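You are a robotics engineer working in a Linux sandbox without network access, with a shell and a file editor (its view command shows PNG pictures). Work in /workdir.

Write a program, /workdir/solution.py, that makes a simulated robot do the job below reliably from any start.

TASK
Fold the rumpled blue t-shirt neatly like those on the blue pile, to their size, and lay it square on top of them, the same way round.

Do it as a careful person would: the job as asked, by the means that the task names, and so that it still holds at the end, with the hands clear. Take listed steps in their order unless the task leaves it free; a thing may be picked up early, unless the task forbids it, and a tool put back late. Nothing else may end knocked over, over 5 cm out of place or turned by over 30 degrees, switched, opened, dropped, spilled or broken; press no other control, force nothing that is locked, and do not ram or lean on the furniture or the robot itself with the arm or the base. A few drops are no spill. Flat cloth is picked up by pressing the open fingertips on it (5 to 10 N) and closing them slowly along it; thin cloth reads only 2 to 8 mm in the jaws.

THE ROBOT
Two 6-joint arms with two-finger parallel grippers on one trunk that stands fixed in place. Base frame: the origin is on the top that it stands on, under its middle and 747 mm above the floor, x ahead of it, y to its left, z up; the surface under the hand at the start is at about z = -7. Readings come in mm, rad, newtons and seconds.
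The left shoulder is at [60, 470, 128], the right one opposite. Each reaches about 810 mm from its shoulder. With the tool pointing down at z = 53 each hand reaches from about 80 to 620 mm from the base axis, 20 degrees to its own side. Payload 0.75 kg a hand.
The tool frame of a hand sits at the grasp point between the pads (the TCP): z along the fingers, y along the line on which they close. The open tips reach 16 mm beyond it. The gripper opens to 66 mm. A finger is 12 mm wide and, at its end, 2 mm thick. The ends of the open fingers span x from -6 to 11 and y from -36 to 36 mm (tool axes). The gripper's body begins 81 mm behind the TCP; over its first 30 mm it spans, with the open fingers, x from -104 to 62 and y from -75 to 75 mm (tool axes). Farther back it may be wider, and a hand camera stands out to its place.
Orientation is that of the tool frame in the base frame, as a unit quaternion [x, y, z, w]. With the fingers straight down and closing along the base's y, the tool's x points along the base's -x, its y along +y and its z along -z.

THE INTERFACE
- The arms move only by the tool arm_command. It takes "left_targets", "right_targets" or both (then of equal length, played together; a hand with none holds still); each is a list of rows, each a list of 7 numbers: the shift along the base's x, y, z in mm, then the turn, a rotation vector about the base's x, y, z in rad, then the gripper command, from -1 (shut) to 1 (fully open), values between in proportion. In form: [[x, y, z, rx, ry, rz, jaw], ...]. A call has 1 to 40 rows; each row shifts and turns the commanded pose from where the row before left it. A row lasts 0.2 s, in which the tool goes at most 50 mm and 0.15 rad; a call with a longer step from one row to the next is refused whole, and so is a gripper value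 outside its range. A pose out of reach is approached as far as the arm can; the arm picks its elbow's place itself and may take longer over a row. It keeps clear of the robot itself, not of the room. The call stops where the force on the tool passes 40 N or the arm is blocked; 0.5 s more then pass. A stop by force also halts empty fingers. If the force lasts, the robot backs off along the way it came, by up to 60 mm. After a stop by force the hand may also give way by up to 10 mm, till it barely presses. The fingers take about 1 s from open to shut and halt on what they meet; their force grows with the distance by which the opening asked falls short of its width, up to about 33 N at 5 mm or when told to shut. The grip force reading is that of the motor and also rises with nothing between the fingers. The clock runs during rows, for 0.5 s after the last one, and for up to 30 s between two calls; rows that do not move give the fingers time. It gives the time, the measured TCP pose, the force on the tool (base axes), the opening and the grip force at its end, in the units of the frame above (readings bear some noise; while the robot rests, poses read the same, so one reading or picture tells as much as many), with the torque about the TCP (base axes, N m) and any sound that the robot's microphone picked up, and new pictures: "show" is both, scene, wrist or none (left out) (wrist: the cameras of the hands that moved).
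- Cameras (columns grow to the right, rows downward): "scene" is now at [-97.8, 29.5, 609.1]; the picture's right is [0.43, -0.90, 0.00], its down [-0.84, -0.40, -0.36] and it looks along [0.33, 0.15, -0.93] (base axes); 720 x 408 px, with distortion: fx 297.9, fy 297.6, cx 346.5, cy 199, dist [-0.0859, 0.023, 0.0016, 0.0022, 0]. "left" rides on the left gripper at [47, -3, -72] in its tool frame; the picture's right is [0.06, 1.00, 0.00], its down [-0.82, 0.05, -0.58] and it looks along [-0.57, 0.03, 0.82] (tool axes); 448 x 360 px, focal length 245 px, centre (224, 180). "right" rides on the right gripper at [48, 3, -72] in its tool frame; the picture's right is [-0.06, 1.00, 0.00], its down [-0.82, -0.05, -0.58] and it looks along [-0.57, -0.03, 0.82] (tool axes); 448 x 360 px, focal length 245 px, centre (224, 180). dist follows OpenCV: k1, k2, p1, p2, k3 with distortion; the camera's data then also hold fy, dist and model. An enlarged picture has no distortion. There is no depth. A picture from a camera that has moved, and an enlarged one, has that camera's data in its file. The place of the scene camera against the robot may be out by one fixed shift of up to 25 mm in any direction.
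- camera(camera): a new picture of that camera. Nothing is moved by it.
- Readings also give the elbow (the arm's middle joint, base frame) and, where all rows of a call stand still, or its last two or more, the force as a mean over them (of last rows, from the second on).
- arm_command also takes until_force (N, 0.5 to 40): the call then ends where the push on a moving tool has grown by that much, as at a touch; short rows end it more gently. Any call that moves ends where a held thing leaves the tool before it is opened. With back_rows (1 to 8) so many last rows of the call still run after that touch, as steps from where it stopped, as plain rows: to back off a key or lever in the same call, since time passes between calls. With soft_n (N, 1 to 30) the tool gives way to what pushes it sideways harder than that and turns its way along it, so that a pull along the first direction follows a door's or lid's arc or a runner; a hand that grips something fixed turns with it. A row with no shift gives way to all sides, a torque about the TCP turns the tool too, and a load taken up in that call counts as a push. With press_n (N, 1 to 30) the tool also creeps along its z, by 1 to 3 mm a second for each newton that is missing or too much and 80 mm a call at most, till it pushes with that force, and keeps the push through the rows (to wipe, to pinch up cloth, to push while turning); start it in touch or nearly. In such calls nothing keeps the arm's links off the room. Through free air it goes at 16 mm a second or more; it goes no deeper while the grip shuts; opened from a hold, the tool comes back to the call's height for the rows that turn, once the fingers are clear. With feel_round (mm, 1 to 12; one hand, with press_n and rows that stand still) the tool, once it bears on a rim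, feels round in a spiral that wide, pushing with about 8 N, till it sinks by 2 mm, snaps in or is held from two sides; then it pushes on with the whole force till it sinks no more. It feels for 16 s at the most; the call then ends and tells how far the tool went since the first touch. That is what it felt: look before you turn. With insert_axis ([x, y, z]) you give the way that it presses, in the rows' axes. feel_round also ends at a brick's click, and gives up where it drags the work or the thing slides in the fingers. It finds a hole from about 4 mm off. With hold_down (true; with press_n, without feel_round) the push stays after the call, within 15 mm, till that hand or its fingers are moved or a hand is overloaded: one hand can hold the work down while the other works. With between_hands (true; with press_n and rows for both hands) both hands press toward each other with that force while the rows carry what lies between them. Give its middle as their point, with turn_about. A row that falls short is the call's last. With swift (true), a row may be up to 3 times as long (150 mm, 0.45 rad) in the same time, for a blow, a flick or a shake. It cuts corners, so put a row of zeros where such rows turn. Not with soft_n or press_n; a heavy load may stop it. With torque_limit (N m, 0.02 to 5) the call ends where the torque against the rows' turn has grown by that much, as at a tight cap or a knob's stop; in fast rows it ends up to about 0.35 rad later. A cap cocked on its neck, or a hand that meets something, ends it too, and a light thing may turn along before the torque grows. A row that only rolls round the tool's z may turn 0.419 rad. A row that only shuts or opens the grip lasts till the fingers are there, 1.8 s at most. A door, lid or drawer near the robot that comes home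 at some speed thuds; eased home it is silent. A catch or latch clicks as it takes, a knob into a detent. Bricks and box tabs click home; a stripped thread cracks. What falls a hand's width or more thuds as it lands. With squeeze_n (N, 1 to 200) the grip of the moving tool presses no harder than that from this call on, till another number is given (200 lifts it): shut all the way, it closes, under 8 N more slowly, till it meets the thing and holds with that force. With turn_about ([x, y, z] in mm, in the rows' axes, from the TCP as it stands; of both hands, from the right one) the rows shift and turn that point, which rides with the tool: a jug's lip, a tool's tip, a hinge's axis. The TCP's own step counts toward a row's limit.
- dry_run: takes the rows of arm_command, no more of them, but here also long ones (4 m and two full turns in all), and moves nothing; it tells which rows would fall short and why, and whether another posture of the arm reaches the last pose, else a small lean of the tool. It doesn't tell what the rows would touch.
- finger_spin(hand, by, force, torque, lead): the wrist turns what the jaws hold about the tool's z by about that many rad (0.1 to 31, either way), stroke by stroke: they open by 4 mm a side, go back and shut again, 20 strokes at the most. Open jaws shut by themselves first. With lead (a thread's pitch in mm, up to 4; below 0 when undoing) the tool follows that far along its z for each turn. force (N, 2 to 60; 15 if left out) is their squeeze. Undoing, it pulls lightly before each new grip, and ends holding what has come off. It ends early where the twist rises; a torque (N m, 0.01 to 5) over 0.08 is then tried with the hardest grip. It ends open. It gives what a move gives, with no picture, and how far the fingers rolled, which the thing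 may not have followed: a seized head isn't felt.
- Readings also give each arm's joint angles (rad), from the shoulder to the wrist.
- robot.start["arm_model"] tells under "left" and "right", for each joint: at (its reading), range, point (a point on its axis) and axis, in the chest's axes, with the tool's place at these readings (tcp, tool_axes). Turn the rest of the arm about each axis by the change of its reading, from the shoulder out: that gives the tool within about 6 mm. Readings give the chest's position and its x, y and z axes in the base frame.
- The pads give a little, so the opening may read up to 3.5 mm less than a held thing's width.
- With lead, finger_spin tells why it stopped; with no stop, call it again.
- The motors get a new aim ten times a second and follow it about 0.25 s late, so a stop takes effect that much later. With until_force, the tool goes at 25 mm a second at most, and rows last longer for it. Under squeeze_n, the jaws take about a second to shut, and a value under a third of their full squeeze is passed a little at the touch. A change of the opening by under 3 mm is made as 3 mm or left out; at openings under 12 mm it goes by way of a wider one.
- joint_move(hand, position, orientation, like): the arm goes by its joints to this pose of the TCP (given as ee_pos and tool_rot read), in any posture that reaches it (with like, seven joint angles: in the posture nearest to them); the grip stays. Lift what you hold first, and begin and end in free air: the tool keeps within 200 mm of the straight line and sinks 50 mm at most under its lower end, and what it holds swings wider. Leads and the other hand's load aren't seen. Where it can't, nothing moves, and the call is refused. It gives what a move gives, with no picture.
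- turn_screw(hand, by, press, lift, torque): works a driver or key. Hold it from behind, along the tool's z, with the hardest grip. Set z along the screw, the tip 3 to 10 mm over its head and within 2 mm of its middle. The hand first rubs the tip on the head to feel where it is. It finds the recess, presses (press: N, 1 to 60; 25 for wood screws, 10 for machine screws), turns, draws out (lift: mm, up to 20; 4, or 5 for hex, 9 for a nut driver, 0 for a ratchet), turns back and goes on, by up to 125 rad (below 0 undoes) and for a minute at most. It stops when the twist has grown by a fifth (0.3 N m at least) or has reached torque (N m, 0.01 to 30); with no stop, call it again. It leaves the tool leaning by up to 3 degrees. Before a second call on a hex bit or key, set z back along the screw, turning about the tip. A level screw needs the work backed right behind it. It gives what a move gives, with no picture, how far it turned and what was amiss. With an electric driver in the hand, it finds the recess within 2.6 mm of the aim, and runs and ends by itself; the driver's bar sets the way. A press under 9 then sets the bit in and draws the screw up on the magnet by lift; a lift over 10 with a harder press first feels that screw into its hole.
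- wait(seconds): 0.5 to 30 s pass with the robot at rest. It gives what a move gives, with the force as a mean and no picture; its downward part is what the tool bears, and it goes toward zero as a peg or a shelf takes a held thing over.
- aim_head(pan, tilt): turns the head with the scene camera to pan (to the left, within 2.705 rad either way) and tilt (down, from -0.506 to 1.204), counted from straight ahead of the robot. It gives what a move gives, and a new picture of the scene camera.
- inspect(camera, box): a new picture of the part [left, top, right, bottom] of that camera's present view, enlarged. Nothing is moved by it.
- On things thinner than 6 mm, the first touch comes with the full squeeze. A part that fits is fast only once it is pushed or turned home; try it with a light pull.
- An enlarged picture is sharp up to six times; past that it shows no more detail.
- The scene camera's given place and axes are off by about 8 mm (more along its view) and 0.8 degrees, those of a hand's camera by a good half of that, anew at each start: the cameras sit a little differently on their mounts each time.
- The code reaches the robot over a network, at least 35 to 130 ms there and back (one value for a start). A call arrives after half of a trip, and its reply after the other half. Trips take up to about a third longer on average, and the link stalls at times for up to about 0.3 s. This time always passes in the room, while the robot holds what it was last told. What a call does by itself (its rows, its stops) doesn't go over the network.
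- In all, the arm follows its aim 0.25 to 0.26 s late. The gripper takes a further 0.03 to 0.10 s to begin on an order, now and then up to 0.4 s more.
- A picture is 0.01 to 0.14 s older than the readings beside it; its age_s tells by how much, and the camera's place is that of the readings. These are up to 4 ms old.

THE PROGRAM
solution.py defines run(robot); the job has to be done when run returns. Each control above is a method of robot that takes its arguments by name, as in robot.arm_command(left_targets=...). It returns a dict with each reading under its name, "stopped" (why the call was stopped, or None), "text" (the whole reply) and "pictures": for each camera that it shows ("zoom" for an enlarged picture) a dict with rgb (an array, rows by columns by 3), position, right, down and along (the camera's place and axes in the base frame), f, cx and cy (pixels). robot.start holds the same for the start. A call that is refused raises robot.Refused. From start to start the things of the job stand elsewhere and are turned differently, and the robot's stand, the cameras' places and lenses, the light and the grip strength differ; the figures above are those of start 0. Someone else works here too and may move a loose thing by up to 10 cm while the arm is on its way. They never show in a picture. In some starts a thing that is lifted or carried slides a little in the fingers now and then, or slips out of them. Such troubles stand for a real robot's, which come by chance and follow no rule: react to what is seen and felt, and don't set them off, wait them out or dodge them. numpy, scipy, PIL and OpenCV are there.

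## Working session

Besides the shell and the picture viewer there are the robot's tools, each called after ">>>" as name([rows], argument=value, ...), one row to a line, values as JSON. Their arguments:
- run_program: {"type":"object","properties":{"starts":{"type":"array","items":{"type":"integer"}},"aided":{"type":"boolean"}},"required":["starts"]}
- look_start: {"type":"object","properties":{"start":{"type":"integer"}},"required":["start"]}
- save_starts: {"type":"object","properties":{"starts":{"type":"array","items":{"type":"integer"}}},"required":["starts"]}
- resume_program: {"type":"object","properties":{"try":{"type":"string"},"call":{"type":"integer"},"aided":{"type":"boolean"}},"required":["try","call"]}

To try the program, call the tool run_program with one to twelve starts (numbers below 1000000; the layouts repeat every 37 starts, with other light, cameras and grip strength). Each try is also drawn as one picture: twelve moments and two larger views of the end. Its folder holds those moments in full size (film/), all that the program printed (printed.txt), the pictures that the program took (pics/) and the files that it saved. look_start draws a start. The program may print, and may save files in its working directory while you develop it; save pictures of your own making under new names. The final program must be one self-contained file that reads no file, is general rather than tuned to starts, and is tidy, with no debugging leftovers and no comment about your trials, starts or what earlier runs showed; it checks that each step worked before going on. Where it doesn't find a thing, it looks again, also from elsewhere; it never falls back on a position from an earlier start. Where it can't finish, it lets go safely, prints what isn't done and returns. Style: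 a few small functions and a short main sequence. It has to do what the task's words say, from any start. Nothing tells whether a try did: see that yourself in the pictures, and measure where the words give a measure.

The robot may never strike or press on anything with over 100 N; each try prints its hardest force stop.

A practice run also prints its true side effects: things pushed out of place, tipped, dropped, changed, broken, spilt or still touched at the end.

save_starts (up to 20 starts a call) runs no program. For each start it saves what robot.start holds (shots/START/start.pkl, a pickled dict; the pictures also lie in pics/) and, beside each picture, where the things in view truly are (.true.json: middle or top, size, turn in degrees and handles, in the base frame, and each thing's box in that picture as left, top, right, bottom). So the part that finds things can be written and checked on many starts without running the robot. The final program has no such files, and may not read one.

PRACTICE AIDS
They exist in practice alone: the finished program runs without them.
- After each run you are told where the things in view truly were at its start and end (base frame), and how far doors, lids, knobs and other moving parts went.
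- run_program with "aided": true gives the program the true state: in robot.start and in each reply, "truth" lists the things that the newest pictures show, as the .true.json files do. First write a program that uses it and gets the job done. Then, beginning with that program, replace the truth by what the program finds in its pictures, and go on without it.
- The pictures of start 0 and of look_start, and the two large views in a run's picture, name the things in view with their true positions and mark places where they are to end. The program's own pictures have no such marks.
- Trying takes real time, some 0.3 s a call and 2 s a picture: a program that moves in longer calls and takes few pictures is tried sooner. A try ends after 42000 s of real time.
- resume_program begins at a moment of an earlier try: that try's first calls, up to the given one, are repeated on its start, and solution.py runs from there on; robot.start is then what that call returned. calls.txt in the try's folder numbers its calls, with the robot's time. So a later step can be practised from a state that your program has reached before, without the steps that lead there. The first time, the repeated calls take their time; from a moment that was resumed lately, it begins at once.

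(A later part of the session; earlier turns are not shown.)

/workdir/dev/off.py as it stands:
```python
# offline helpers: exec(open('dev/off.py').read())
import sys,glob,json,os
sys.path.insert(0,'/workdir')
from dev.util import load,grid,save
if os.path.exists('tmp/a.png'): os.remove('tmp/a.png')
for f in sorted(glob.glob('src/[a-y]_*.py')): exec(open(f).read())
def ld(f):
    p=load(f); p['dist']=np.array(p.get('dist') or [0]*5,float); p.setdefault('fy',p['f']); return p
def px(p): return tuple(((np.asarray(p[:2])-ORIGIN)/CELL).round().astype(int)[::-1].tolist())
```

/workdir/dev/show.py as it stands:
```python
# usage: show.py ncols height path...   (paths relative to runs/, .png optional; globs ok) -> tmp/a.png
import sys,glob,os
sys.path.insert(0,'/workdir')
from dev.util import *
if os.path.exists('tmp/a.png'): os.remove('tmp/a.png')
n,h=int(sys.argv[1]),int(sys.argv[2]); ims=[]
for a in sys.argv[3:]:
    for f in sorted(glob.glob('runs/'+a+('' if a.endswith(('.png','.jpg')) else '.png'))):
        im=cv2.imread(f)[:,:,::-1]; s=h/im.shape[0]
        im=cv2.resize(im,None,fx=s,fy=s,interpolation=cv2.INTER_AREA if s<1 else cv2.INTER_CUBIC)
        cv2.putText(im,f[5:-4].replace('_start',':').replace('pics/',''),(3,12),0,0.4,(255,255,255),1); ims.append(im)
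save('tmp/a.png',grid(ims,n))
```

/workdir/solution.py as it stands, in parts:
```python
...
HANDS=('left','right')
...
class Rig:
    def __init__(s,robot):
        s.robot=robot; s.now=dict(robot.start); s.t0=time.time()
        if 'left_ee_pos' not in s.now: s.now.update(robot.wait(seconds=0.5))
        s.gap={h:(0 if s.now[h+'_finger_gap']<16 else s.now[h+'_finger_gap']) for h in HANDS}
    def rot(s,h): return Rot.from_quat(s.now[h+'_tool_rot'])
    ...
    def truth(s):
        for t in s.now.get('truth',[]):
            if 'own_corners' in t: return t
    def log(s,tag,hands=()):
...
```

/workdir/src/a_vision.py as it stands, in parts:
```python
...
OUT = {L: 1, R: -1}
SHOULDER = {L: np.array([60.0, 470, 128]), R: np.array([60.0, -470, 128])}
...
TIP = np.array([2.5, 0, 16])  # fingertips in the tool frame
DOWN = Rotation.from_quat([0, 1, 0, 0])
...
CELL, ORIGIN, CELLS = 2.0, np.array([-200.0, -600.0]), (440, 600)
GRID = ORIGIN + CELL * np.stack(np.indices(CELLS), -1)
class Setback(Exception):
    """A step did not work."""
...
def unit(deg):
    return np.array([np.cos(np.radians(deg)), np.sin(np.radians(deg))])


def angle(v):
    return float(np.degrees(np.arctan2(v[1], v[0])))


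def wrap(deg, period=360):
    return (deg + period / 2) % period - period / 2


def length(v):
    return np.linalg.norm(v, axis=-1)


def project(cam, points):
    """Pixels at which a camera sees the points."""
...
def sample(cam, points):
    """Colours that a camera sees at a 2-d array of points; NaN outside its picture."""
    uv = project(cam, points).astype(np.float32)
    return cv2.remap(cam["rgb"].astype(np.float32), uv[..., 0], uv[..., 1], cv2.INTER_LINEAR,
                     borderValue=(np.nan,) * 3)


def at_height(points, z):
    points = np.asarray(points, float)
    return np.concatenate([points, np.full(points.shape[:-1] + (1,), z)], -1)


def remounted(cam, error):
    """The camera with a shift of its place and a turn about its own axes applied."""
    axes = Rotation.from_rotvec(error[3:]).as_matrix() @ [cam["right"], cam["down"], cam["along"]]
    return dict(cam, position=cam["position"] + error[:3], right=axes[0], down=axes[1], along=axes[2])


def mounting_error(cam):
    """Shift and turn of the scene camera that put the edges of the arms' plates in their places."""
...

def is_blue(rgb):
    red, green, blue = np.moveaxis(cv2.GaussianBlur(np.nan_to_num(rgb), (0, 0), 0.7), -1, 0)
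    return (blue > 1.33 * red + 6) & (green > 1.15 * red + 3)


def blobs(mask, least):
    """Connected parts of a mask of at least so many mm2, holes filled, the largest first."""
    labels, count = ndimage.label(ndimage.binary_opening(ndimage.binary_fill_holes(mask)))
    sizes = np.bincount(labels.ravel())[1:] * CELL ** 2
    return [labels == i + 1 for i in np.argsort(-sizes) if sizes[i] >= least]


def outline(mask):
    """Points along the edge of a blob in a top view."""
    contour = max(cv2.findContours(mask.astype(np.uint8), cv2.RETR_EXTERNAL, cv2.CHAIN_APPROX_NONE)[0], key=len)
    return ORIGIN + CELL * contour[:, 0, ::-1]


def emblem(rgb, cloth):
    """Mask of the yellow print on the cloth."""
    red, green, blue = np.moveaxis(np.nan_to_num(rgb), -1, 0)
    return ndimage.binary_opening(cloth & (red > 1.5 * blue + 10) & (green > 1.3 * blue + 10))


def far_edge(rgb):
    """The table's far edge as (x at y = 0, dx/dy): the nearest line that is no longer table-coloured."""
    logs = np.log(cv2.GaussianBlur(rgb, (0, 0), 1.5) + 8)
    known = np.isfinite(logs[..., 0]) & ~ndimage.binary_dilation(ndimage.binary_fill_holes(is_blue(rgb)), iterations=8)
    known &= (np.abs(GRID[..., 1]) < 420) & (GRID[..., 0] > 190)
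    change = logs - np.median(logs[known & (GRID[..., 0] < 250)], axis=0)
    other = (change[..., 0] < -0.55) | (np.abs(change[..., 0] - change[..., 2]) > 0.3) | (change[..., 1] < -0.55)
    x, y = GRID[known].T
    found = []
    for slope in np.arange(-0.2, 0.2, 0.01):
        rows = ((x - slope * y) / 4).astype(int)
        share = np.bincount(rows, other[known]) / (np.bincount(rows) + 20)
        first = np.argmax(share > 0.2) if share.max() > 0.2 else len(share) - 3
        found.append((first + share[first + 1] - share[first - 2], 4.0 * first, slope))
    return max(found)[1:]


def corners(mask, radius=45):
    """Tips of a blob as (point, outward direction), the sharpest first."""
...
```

```bash
cd /workdir && python3 - <<'E'
s=open('src/a_vision.py').read()
a=s.index('def is_blue'); b=s.index('def blobs')
s=s[:a]+'''def blueness(rgb):
    red, green, blue = np.moveaxis(cv2.GaussianBlur(np.nan_to_num(rgb), (0, 0), 0.7) + 6, -1, 0)
    return np.log((green + blue) / (2 * red))


'''+s[b:]
s=s.replace('''    known = np.isfinite(logs[..., 0]) & ~ndimage.binary_dilation(ndimage.binary_fill_holes(is_blue(rgb)), iterations=8)
''','''    cloth = ndimage.binary_dilation(ndimage.binary_fill_holes(blueness(rgb) > 0.3), iterations=8)
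    known = np.isfinite(logs[..., 0]) & ~cloth
''')
open('src/a_vision.py','w').write(s)
E
cat > src/b_rig.py <<'E'


# ---------------------------------------------------------------- the robot

# Balls (x, y, z from the fingertips in tool axes; radius) that enclose the body of a gripper.
BODY = np.array([[-87, 0, -126, 35], [0, 45, -116, 32], [0, -45, -116, 32], [45, 0, -96, 22],
                 [0, 0, -166, 40], [0, 0, -216, 40]], float)
POLE = np.array([-0.27, 0, 0.96])  # the head's pole leans back from the origin


class Rig:
    """The robot and what it knows of the room, in the work frame."""

    def __init__(self, robot):
        self.robot, self.now = robot, dict(robot.start)
        self.mirror = np.ones(3)
        self.opening = {L: 40, R: 40}
        self.error = np.zeros(6)
        self.blue = 0.33
        self.table, self.edge, self.pile = -4.0, (1000.0, 0.0), None
        self.scene = None

    def name(self, hand):
        return hand if self.mirror[1] > 0 else HANDS[hand == L]

    def read(self, hand, what):
        return np.array(self.now[f"{self.name(hand)}_{what}"], float)

    def rot(self, hand):
        return Rotation.from_quat(self.read(hand, "tool_rot") * np.r_[self.mirror * self.mirror[1], 1])

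    def tip(self, hand):
        return self.read(hand, "ee_pos") * self.mirror + self.rot(hand).apply(TIP)

    def heading(self, hand):
        """Direction in which a hand would face if it were set upright; it closes across this."""
        x, y, _, _ = self.rot(hand).as_quat()
        return wrap(2 * angle([y, -x]))

    def holds(self, hand):
        return 0.3 < self.read(hand, "finger_gap") < 25

    def room(self, point):
        """Distance of a point from the table's far edge."""
        point = np.asarray(point)
        return self.edge[0] + self.edge[1] * point[..., 1] - point[..., 0]

    # -- looking

    def camera(self, picture):
        cam = {k: np.asarray(picture[k], float) for k in ("position", "right", "down", "along", "f", "cx", "cy")}
        dist = picture.get("dist")
        cam.update(rgb=picture["rgb"], fy=picture.get("fy", cam["f"]),
                   dist=np.zeros(5) if dist is None else np.array(dist, float))
        cam = remounted(cam, self.error)
        return dict(cam, **{k: cam[k] * self.mirror for k in ("position", "right", "down", "along")})

    def aim(self, tilt):
        self.now.update(self.robot.aim_head(pan=0.0, tilt=tilt))
        self.scene = self.now["pictures"]["scene"]
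        return self.camera(self.scene)

    def look(self, points, tilt=1.15):
        """An enlarged picture of the scene camera that takes in the points."""
        if abs(self.now["head pan, tilt"][1] - tilt) > 0.03:
            self.aim(tilt)
        pixels = project(self.camera(self.scene), points).reshape(-1, 2)
        size = self.scene["rgb"].shape[1::-1]
        box = [*np.maximum(pixels.min(0), 0), *np.minimum(pixels.max(0), size)]
        return self.camera(self.robot.inspect(camera="scene", box=[int(v) for v in box])["pictures"]["zoom"])

    # -- planning

    def trouble(self, hand, tip, turns):
        """For each orientation: by how many mm the arm would be out of reach or too close to things."""
        balls = tip + np.einsum("nij,kj->nki", turns.as_matrix(), BODY[:, :3])
        wrist = balls[:, -1] - SHOULDER[hand]
        reach, out = length(wrist), length(wrist[:, :2])
        pitch = np.arctan2(out, wrist[:, 2]) + np.arccos(np.clip(reach / 600 - 6 / reach, -1, 1))
        forearm = np.c_[wrist[:, :2] * (np.sin(pitch) / out)[:, None], np.cos(pitch)]
        bend = np.arccos(np.clip((forearm * turns.apply([0, 0, 1])).sum(1), -1, 1))
        faults = [reach - 585, 200 * (bend - 2.05), 90 - wrist[:, :2] @ unit(angle(tip - SHOULDER[hand]))]
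        gaps = [balls[..., 2] - 5, length(balls - (balls @ POLE)[..., None] * POLE) - 32]
        if self.edge[0] > 540:
            gaps.append(self.room(balls) - 10)
        if self.pile is not None:
            gaps.append(np.hypot(self.pile.distance(balls[..., :2]), np.maximum(balls[..., 2] - self.pile.top, 0)) - 8)
        return np.max(faults + [(BODY[:, 3] - gap).max(1) for gap in gaps] + [0 * reach], axis=0)

    def pose(self, hand, tip, heading, lean=None, least=0):
        """A pose that leans (away from the shoulder, unless told) no more than is needed."""
        tip = np.asarray(tip, float)
        lean = angle(tip - SHOULDER[hand]) if lean is None else lean
        tilts = np.radians(np.arange(least, 91.0))
        turns = (Rotation.from_rotvec(np.outer(tilts, [*unit(lean - 90), 0]))
                 * Rotation.from_euler("z", heading, degrees=True) * DOWN)
        return tip, turns[int(self.trouble(hand, tip, turns).argmin())]

    def stance(self, hand, point, closing):
        """The heading in which a hand can pinch at a point, closing as nearly as it can in a direction."""
        bearing = angle(point - SHOULDER[hand][:2])
        options = []
        for off in range(-90, 90, 10):
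            for heading in (closing + off + 90, closing + off - 90):
                tip, turn = self.pose(hand, [*point, self.table], heading, heading)
                roll = abs(wrap(heading - bearing))
                cost = abs(off) + 0.1 * roll + 60 * (1 + turn.apply([0, 0, 1])[2]) + 5 * max(roll - 130, 0)
                options.append((cost + 20 * self.trouble(hand, tip, Rotation.concatenate([turn]))[0], wrap(heading)))
        cost, heading = min(options)
        if cost > 300:
            raise Setback("a place to be pinched is out of reach")
        return heading

    # -- moving

    def play(self, rows, **options):
        jaws = {h: float(np.clip(self.opening[h] / 33 - 1, -1, 1)) for h in rows}
        targets = {f"{self.name(h)}_targets": [[*map(float, r), jaws[h]] for r in rows[h]] for h in rows}
        self.now.update(self.robot.arm_command(**targets, **options))

    def move(self, *stages, step=45, **options):
        """Take the fingertips through stages, each a pose for every moving hand."""
        state = {h: (self.tip(h), self.rot(h)) for h in stages[0]}
        held = [h for h in state if self.opening[h] == 0 and self.holds(h)]
        rows = {h: [] for h in state}
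        for stage in stages:
            legs = {h: (p - state[h][0], (r * state[h][1].inv()).as_rotvec()) for h, (p, r) in stage.items()}
            count = int(max(max(length(v) / step, length(w) / 0.14) for v, w in legs.values())) + 1
            for h, (shift, turn) in legs.items():
                for _ in range(count):
                    p, r = state[h]
                    state[h] = p + shift / count, Rotation.from_rotvec(turn / count) * r
                    rows[h].append([*(shift / count + r.apply(TIP) - state[h][1].apply(TIP)), *(turn / count)])
        for i in range(0, len(rows[h]), 40):
            self.play({h: r[i:i + 40] for h, r in rows.items()}, **options)
            if not all(self.holds(h) for h in held):
                raise Setback("the shirt slipped out of the fingers")
            if self.now["stopped"]:
                break
        if "until_force" not in options and max(length(self.tip(h) - state[h][0]) for h in state) > 50:
            raise Setback("an arm did not get to its place")

    def grip(self, hands, opening, rows=1, **options):
        self.opening.update(dict.fromkeys(hands, opening))
        self.play({h: np.zeros((rows, 6)) for h in hands}, **options)

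    def press(self, places, opening, force, level=None, least=0):
        """Set the fingertips down; places gives a point and a heading for each hand."""
        level = self.table if level is None else level

        def above(z):
            return {h: self.pose(h, [*p, level + z], heading, heading, least) for h, (p, heading) in places.items()}
        self.opening.update(dict.fromkeys(places, opening))
        self.move(above(110), above(45))
        self.move(above(12), step=20)
        self.grip(places, opening, 5, press_n=force)

    def pinch(self, places, opening=40, least=0):
        """Pinch up the cloth, trying again more widely with a hand that comes up empty."""
        for extra in (0, 14, 26):
            self.press(places, min(opening + extra, 66), 8, least=least)
            self.grip(places, 0)
            places = {h: place for h, place in places.items() if not self.holds(h)}
            if not places:
                return
        raise Setback("the fingers did not catch the cloth")

    def park(self, hands=HANDS, rise=100):
        """Let go, back off along the fingers and move out of the camera's way."""
        if any(self.opening[h] == 0 for h in hands):
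            self.grip(hands, 26)
        up = {h: (self.tip(h) + rise / 2 * (np.array([0, 0, 1]) - self.rot(h).apply([0, 0, 1])), self.rot(h))
              for h in hands}
        self.move(up, {h: self.pose(h, [300, 500 * OUT[h], 240], -30 * OUT[h]) for h in hands})
E
cat > src/c_survey.py <<'E'


# ---------------------------------------------------------------- finding things

class Pile:
    """The pile of folded shirts: middle, size, height and the direction of the collars."""

    def __init__(self, rig, top):
        cam = rig.look(at_height([[-120, 0], [-120, 460], [rig.edge[0], 0], [rig.edge[0], 460]], top / 2))
        self.top = top
        views = [sample(cam, at_height(GRID, z)) for z in (rig.table + 5, top)]
        self.shadow, upper = [max(blobs(blueness(v) > rig.blue, 15000) or [GRID[..., 0] > np.inf],
                                  key=lambda m: emblem(v, m).sum()) for v in views]
        spot = emblem(views[1], upper)
        if spot.sum() * CELL ** 2 < 500:
            raise Setback("the pile is not in sight")
        middle, size, turn = cv2.minAreaRect(outline(self.shadow & upper).astype(np.float32))
        turn += 90 * (size[0] < size[1])
        self.middle, self.width, self.length = np.array(middle), min(size) + 12, max(size) + 16
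        self.collar = wrap(turn + 180 * ((GRID[spot].mean(0) - middle) @ unit(turn) > 0))

    def distance(self, points):
        local = (points - self.middle) @ np.array([unit(self.collar), unit(self.collar + 90)]).T
        return length(np.maximum(np.abs(local) - [self.length / 2, self.width / 2], 0))


def shirt_view(rig):
    """Top view of the work area and the mask of the loose shirt in it."""
    far = min(rig.edge[0] + 20, 520)
    cam = rig.look(at_height([[-90, -440], [-90, 260], [far, -440], [far, 260]], 0))
    view = sample(cam, at_height(GRID, rig.table + 4))
    cloth = (blueness(view) > rig.blue) & ~ndimage.binary_dilation(rig.pile.shadow, iterations=3)
    found = blobs(cloth, 4000)
    if not found:
        raise Setback("the shirt is not in sight")
    return view, found[0]


def survey(rig):
    """Calibrate the camera, choose the work frame, and find the table and the pile."""
    rig.park(rise=0)
    rig.error = mounting_error(rig.aim(1.15))
    view = sample(rig.camera(rig.scene), at_height(GRID, rig.table))
    rig.blue = 0.55 * np.median(blueness(view)[blueness(view) > rig.blue])
    spots = [emblem(view, m) for m in blobs(blueness(view) > rig.blue, 15000)]
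    if not np.any(spots):
        raise Setback("the pile is not in sight")
    rig.mirror[1] = np.sign(GRID[max(spots, key=np.sum)][:, 1].mean())
    rig.edge = far_edge(sample(rig.camera(rig.scene), at_height(GRID, rig.table)))
    pile = Pile(rig, rig.table + 60)
    rig.press({L: (pile.middle, angle(pile.middle - SHOULDER[L][:2]))}, 20, 3, level=pile.top)
    rig.grip([L], 20, 3, press_n=3)
    top = rig.tip(L)[2]
    rig.park([L])
    rig.pile = Pile(rig, top)
E
cat > src/d_unfold.py <<'E'


# ---------------------------------------------------------------- opening the shirt out

def nip(rig, hand, tip, outward, bite=26, opening=40):
    """The place for a pinch that takes so much of an edge or corner, with one finger outside it."""
    point = tip - (bite - opening / 2) * unit(outward)
    return point, rig.stance(hand, point, outward)


def take_tip(rig, hand, toward=None):
    """Pinch the shirt's sharpest tip, or the one that lies farthest in a direction."""
    _, mask = shirt_view(rig)
    tips = corners(mask, 45 if toward is None else 25)
    if toward is not None:
        tips.sort(key=lambda c: -c[0] @ unit(toward))
    for tip, outward in tips:
        if rig.room(tip) > 10 and length(tip) > 60:
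            try:
                place = nip(rig, hand, tip, outward)
            except Setback:
                continue
            return rig.pinch({hand: place})
    raise Setback("no tip of the shirt is within reach")


def trail(rig, laid):
    """Let the shirt hang from the right hand and lay so much of it out, lowest point first."""
    x = min(rig.edge[0] - 130, 280)
    heading = 60

    def at(y, z):
        return {R: rig.pose(R, [x, y, z], heading)}
    here = rig.tip(R)
    rig.move({R: rig.pose(R, [(here[0] + x) / 2, here[1], max(here[2], 250)], rig.heading(R))},
             at(-100, 450), at(-30, 590))
    rig.grip([R], 0, 2)
    rig.move(at(-10, 520), at(-10 - 0.4 * laid, 520 - 0.5 * laid), at(-10 - 0.8 * laid, 520 - laid), step=35)


def tighten(rig):
    """Draw the right hand away from the left until the cloth between them is taut."""
    away = rig.tip(R) - rig.tip(L)
    away /= length(away)
    rig.move({R: (rig.tip(R) + 20 * away, rig.rot(R))})
    rig.move({R: (rig.tip(R) + 170 * away, rig.rot(R))}, step=10, until_force=6)


def hanging_view(rig):
    """The shirt as it hangs between the hands: rows run down from their line, columns from left to right."""
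    start, along = rig.tip(L), rig.tip(R) - rig.tip(L)
    depth, run = np.mgrid[-40:440:CELL, -60:600:CELL]
    points = start + run[..., None] * along / length(along) - depth[..., None] * [0, 0, 1]
    view = sample(rig.look(points[::20, ::20], tilt=0.8), points)
    return view, blueness(view) > rig.blue


def spread(rig):
    """Lift the two held points side by side and draw them apart."""
    x = min(rig.edge[0] - 40, 400)
    rig.move({L: rig.pose(L, rig.tip(L) + [0, 30, 150], rig.heading(L)), R: rig.pose(R, rig.tip(R) + [0, 0, 30], 70)},
             {L: rig.pose(L, [x, 190, 410], -90), R: rig.pose(R, [x, -190, 410], 90)})
    tighten(rig)
E
cat > dev/wrap.py <<'E'


# ================================================================ DEV ONLY
import time as _time, sys as _sys, traceback as _tb, pickle as _pk
_T0=_time.time(); _N=[0]
def log(*a): print(*a,file=open('log.txt','a'))
def _where():
    f=_sys._getframe(2); n=[]
    while f and f.f_code.co_name not in('run','job'):
        if f.f_code.co_name[0] not in '_<': n.append(f.f_code.co_name)
        f=f.f_back
    return '.'.join(n[::-1][-3:])
def _state(s,hands=()):
    r=s.now; t=[t for t in r.get('truth') or [] if 'own_corners' in t]
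    I=lambda v:str(np.round(v).astype(int).tolist()).replace(' ','')
    return ' '.join([f"#{_N[0]} t{r['time']} r{_time.time()-_T0:.0f} {(r['stopped'] or '')[:80]}"]+[f"|{h[0]} {I(s.tip(h))} h{s.heading(h):.0f} t{np.degrees(np.arccos(np.clip(-s.rot(h).apply([0,0,1])[2],-1,1))):.0f} F{I(s.read(h,'force')*s.mirror)} g{s.read(h,'finger_gap')}" for h in hands]+[' T'+I(np.array(t[0]['own_corners']+[t[0]['neck']])*s.mirror) if t else ''])
class _Count:
    def __init__(s,r): s._r=r
    def __getattr__(s,k):
        v=getattr(s._r,k)
        if k in('start','Refused'): return v
        def f(**kw): _N[0]+=1; return v(**kw)
        return f
_play=Rig.play
def _p(s,rows,**o):
    _play(s,rows,**o); log(_where(),_state(s,rows))
Rig.play=_p
def _save(name,im): cv2.imwrite(f'v{_N[0]:03d}_{name}.png',np.ascontiguousarray(np.nan_to_num(im).clip(0,255).astype(np.uint8)[:,:,::-1]))
_last={}
def _px(p): return (int(CELLS[1]-1-round((p[1]-ORIGIN[1])/CELL)),int(CELLS[0]-1-round((p[0]-ORIGIN[0])/CELL)))
def _flush(): cv2.imwrite(_last['name'],_last['im'][70:410,110:570,::-1])
_sv=shirt_view
def shirt_view(rig,*a,**k):
    view,mask=_sv(rig,*a,**k); im=np.ascontiguousarray(np.nan_to_num(view).astype(np.uint8)[::-1,::-1])
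    np.savez_compressed(f'm{_N[0]:03d}.npz',mask=mask)
    for x in range(-100,600,100):
        for y in range(-500,400,100): cv2.drawMarker(im,_px((x,y)),(255,255,0) if x*y else (255,255,255),0,3)
    _last.update(im=im,name=f'v{_N[0]:03d}_top.png'); _flush(); return view,mask
def mark(pts,col=(255,0,255)):
    for p in np.reshape(pts,(-1,2)): cv2.circle(_last['im'],_px(p),1,col,-1)
    _flush()
_press=Rig.press
def _pr(s,places,opening,*a,**k):
    if _last:
        for h,(p,hd) in places.items():
            d=unit(hd+90)*opening/2; cv2.line(_last['im'],_px(p-d),_px(p+d),(255,0,0) if h==R else (0,255,0),1)
        _flush()
    _press(s,places,opening,*a,**k)
Rig.press=_pr
_hv=hanging_view
def hanging_view(rig,*a,**k):
    r=_hv(rig,*a,**k); _save('hang',r[0]); np.savez_compressed(f'h{_N[0]:03d}.npz',mask=r[1],span=length(rig.tip(L)-rig.tip(R))); return r
_survey=survey
def survey(rig):
    _survey(rig); p=rig.pile
    log('survey',rig.mirror[1],np.round(rig.edge,2),'pile',p.middle.round(),round(p.collar,1),round(p.width),round(p.length),round(p.top,1),'table',round(rig.table,1))
    _pk.dump({k:(dict(v.__dict__,shadow=np.packbits(v.shadow)) if k=='pile' else v) for k,v in rig.__dict__.items() if k not in('robot','now','scene','opening')},open('state.pkl','wb'))
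def resumed(robot,state,n):
    import zlib,base64
    rig=Rig(robot); st=_pk.loads(zlib.decompress(base64.b64decode(state))); _N[0]=n
    p=Pile.__new__(Pile); p.__dict__=st['pile']; p.shadow=np.unpackbits(p.shadow)[:CELLS[0]*CELLS[1]].reshape(CELLS)>0; st['pile']=p; rig.__dict__.update(st)
    open('state.pkl','wb').write(zlib.decompress(base64.b64decode(state)))
    rig.aim(1.15); rig.opening={h:0 if rig.read(h,'finger_gap')<18 else float(rig.read(h,'finger_gap')) for h in HANDS}
    return rig
STATE=None
def run(robot):
    robot=_Count(robot)
    try:
        rig=resumed(robot,*STATE) if STATE else Rig(robot)
        job(rig)
    except Exception as e:
        log('FAILED',_tb.format_exc()[-700:] if not isinstance(e,Setback) else e)
E
cat > dev/mk.py <<'E'
# usage: mk.py dev/jN.py [run call]  -> solution.py = src/[a-y]_*.py + dev/wrap.py + job (+ saved survey state for resuming)
import sys,glob,zlib,base64
s=''.join(open(f).read() for f in sorted(glob.glob('src/[a-y]_*.py')))+open('dev/wrap.py').read()+open(sys.argv[1]).read()
if len(sys.argv)>2: s+='\nSTATE=(%r,%d)\n'%(base64.b64encode(zlib.compress(open(f'runs/{sys.argv[2]}/state.pkl','rb').read())),int(sys.argv[3]))
compile(s,'s','exec'); open('solution.py','w').write(s)
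E
cat > dev/j1.py <<'E'
def job(rig):
    survey(rig)
    take_tip(rig,R)
    trail(rig,480); rig.park([R])
    take_tip(rig,R,90)
    trail(rig,260)
    take_tip(rig,L,90)
    spread(rig); hanging_view(rig)
E
python3 dev/mk.py dev/j1.py
```

```text
(no output)
```

>>> run_program(starts=[40], aided=true)

```text
start 40: the program ran to its end; ended at 70 s after 37 calls; force stops 0; side effects: shop shirt is still touched; picture: runs/020_start40/film.png
truly, at the start (base frame, mm): rumpled blue t-shirt middle [228.0, -202.0, 24.0], its own corners (two of the hem, then the upper outer ends) [[209.0, -200.0, 0.0], [257.0, -247.0, 0.0], [288.0, -276.0, 4.0], [145.0, -148.0, 0.0]], the middle of its top edge [259.0, -313.0, 0.0], 24% lying open; folded blue t-shirt middle [240.0, 218.0, 51.0], turned 91.0 degrees; folded blue t-shirt middle [227.0, 218.0, 29.0], turned 92.0 degrees; folded blue t-shirt middle [235.0, 215.0, 9.0], turned 89.0 degrees
truly, at the end (base frame, mm): rumpled blue t-shirt middle [401.0, -33.0, 326.0], its own corners (two of the hem, then the upper outer ends) [[380.0, -172.0, 224.0], [400.0, -307.0, 415.0], [439.0, -45.0, 243.0], [357.0, 132.0, 203.0]], the middle of its top edge [408.0, 141.0, 349.0], 22% lying open; folded blue t-shirt middle [239.0, 218.0, 51.0], turned 91.0 degrees; folded blue t-shirt middle [226.0, 219.0, 29.0], turned 92.0 degrees; folded blue t-shirt middle [235.0, 216.0, 9.0], turned 89.0 degrees
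```

```bash
cd /workdir; cat runs/020_start40/log.txt; python3 dev/show.py 2 340 '020_start40/v*'
```

```text
survey.park.move #1 t1.8 r1  |l [303,501,240] h-30 t0 F[8,0,4] g40.0 |r [301,-498,240] h30 t1 F[5,0,4] g40.0  T[[209,-200,0],[257,-247,0],[288,-276,4],[145,-148,0],[259,-313,0]]
survey.press.move #4 t6.0 r5  |l [241,217,108] h-54 t1 F[1,-1,4] g20.0  T[[209,-200,0],[257,-247,0],[288,-276,4],[145,-148,0],[259,-313,0]]
survey.press.move #5 t7.2 r5  |l [242,215,67] h-55 t0 F[1,-1,4] g20.0  T[[209,-200,0],[257,-247,0],[288,-276,4],[145,-148,0],[259,-313,0]]
survey.press.grip #6 t8.8 r7  |l [242,214,61] h-55 t0 F[1,-1,4] g20.0  T[[209,-200,0],[257,-247,0],[288,-276,4],[145,-148,0],[259,-313,0]]
survey.survey.grip #7 t10.1 r9  |l [241,215,59] h-55 t0 F[0,0,5] g20.0  T[[209,-200,0],[257,-247,0],[288,-276,4],[145,-148,0],[259,-313,0]]
survey.park.move #8 t12.7 r12  |l [296,497,233] h-30 t1 F[-6,0,-6] g20.0  T[[209,-200,0],[257,-247,0],[288,-276,4],[145,-148,0],[259,-313,0]]
survey 1.0 [ 4.68e+02 -2.00e-02] pile [240. 216.] -178.8 186 222 58.9 table -4.0
pinch.press.move #11 t16.2 r15  |r [123,-145,45] h74 t1 F[1,2,5] g40.0  T[[209,-200,0],[257,-247,0],[288,-276,4],[145,-148,0],[259,-313,0]]
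pinch.press.move #12 t17.3 r19  |r [123,-143,8] h74 t0 F[0,2,4] g40.0  T[[209,-200,0],[257,-247,0],[288,-276,4],[141,-149,-1],[259,-313,0]]
pinch.press.grip #13 t18.9 r32  |r [124,-141,1] h74 t1 F[0,0,16] g40.0  T[[209,-200,0],[257,-247,0],[287,-276,4],[138,-146,-1],[258,-313,0]]
take_tip.pinch.grip #14 t20.8 r52  |r [128,-140,1] h74 t1 F[2,-2,16] g4.5  T[[209,-200,0],[257,-247,0],[287,-276,5],[131,-143,-1],[256,-311,0]]
trail.move #15 t24.8 r84  |r [282,-23,565] h60 t73 F[0,0,-2] g4.3  T[[382,17,301],[300,-9,127],[276,10,117],[288,-19,559],[247,-29,332]]
trail.grip #16 t25.9 r91  |r [282,-22,567] h60 t74 F[3,5,6] g4.3  T[[372,17,301],[299,-22,130],[277,-2,119],[287,-18,562],[247,-33,334]]
trail.move #17 t30.6 r126  |r [273,-405,60] h60 t2 F[0,1,4] g4.3  T[[306,-160,47],[330,-107,0],[273,-92,0],[272,-411,55],[277,-288,0]]
park.grip #18 t31.8 r134  |r [272,-405,59] h60 t2 F[0,1,4] g26.3  T[[305,-159,47],[330,-107,0],[274,-92,0],[298,-416,25],[277,-288,0]]
park.move #19 t33.9 r136  |r [299,-495,234] h31 t0 F[-6,1,-6] g26.3  T[[305,-159,47],[330,-107,0],[274,-92,0],[298,-416,25],[277,-288,0]]
pinch.press.move #21 t37.6 r139  |r [333,-109,45] h125 t0 F[2,1,4] g40.3  T[[305,-159,47],[330,-107,0],[274,-92,0],[298,-416,25],[277,-288,0]]
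pinch.press.move #22 t38.6 r141  |r [327,-105,7] h126 t0 F[1,2,5] g40.3  T[[305,-159,47],[330,-107,0],[273,-92,0],[298,-416,25],[277,-288,0]]
pinch.press.grip #23 t40.2 r152  |r [328,-104,1] h126 t0 F[2,1,15] g40.7  T[[305,-159,47],[330,-106,0],[273,-91,0],[298,-416,25],[277,-288,0]]
take_tip.pinch.grip #24 t41.6 r163  |r [328,-103,1] h126 t1 F[2,2,13] g2.5  T[[309,-159,42],[331,-102,0],[274,-91,0],[297,-416,25],[277,-288,0]]
trail.move #25 t46.7 r195  |r [286,-20,565] h61 t74 F[4,5,6] g2.2  T[[340,-22,295],[292,-18,561],[287,76,255],[304,-109,109],[302,19,149]]
trail.grip #26 t47.7 r200  |r [286,-19,566] h60 t74 F[5,9,12] g2.2  T[[333,12,298],[291,-18,563],[224,46,256],[369,-65,112],[278,15,150]]
trail.move #27 t50.9 r216  |r [275,-225,270] h60 t1 F[6,7,6] g2.2  T[[244,-252,8],[281,-229,269],[338,-104,11],[278,-160,0],[298,-77,0]]
pinch.press.move #29 t54.8 r239  |l [263,-33,45] h-19 t1 F[2,-3,4] g40.0  T[[244,-252,8],[281,-230,268],[338,-104,11],[278,-160,0],[298,-77,0]]
pinch.press.move #30 t55.8 r246  |l [262,-36,8] h-18 t0 F[2,-3,5] g40.0  T[[244,-252,8],[281,-230,268],[339,-104,11],[278,-160,0],[298,-77,0]]
pinch.press.grip #31 t57.5 r257  |l [262,-37,2] h-18 t1 F[3,-6,12] g39.8  T[[244,-252,8],[281,-230,268],[339,-104,11],[278,-160,0],[297,-78,0]]
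take_tip.pinch.grip #32 t58.9 r267  |l [260,-40,1] h-18 t1 F[2,-6,10] g2.2  T[[244,-252,8],[281,-230,268],[341,-96,10],[277,-157,0],[300,-68,0]]
spread.move #33 t62.3 r288  |l [406,187,386] h-89 t26 F[-2,1,-7] g2.2 |r [396,-194,413] h90 t28 F[-9,-6,-11] g2.2  T[[383,-128,154],[401,-196,411],[450,34,163],[348,189,191],[421,170,336]]
spread.tighten.move #34 t63.2 r292  |r [403,-205,407] h90 t27 F[10,8,14] g2.2  T[[383,-130,156],[407,-207,404],[449,31,166],[335,182,198],[418,169,338]]
spread.tighten.move #35 t68.8 r318 stopped in row 13 (right hand): the force on the tool changed by as much as was  |r [397,-304,419] h93 t29 F[-2,4,-1] g2.2  T[[379,-174,225],[400,-307,415],[434,-45,241],[353,132,204],[408,140,349]]
```

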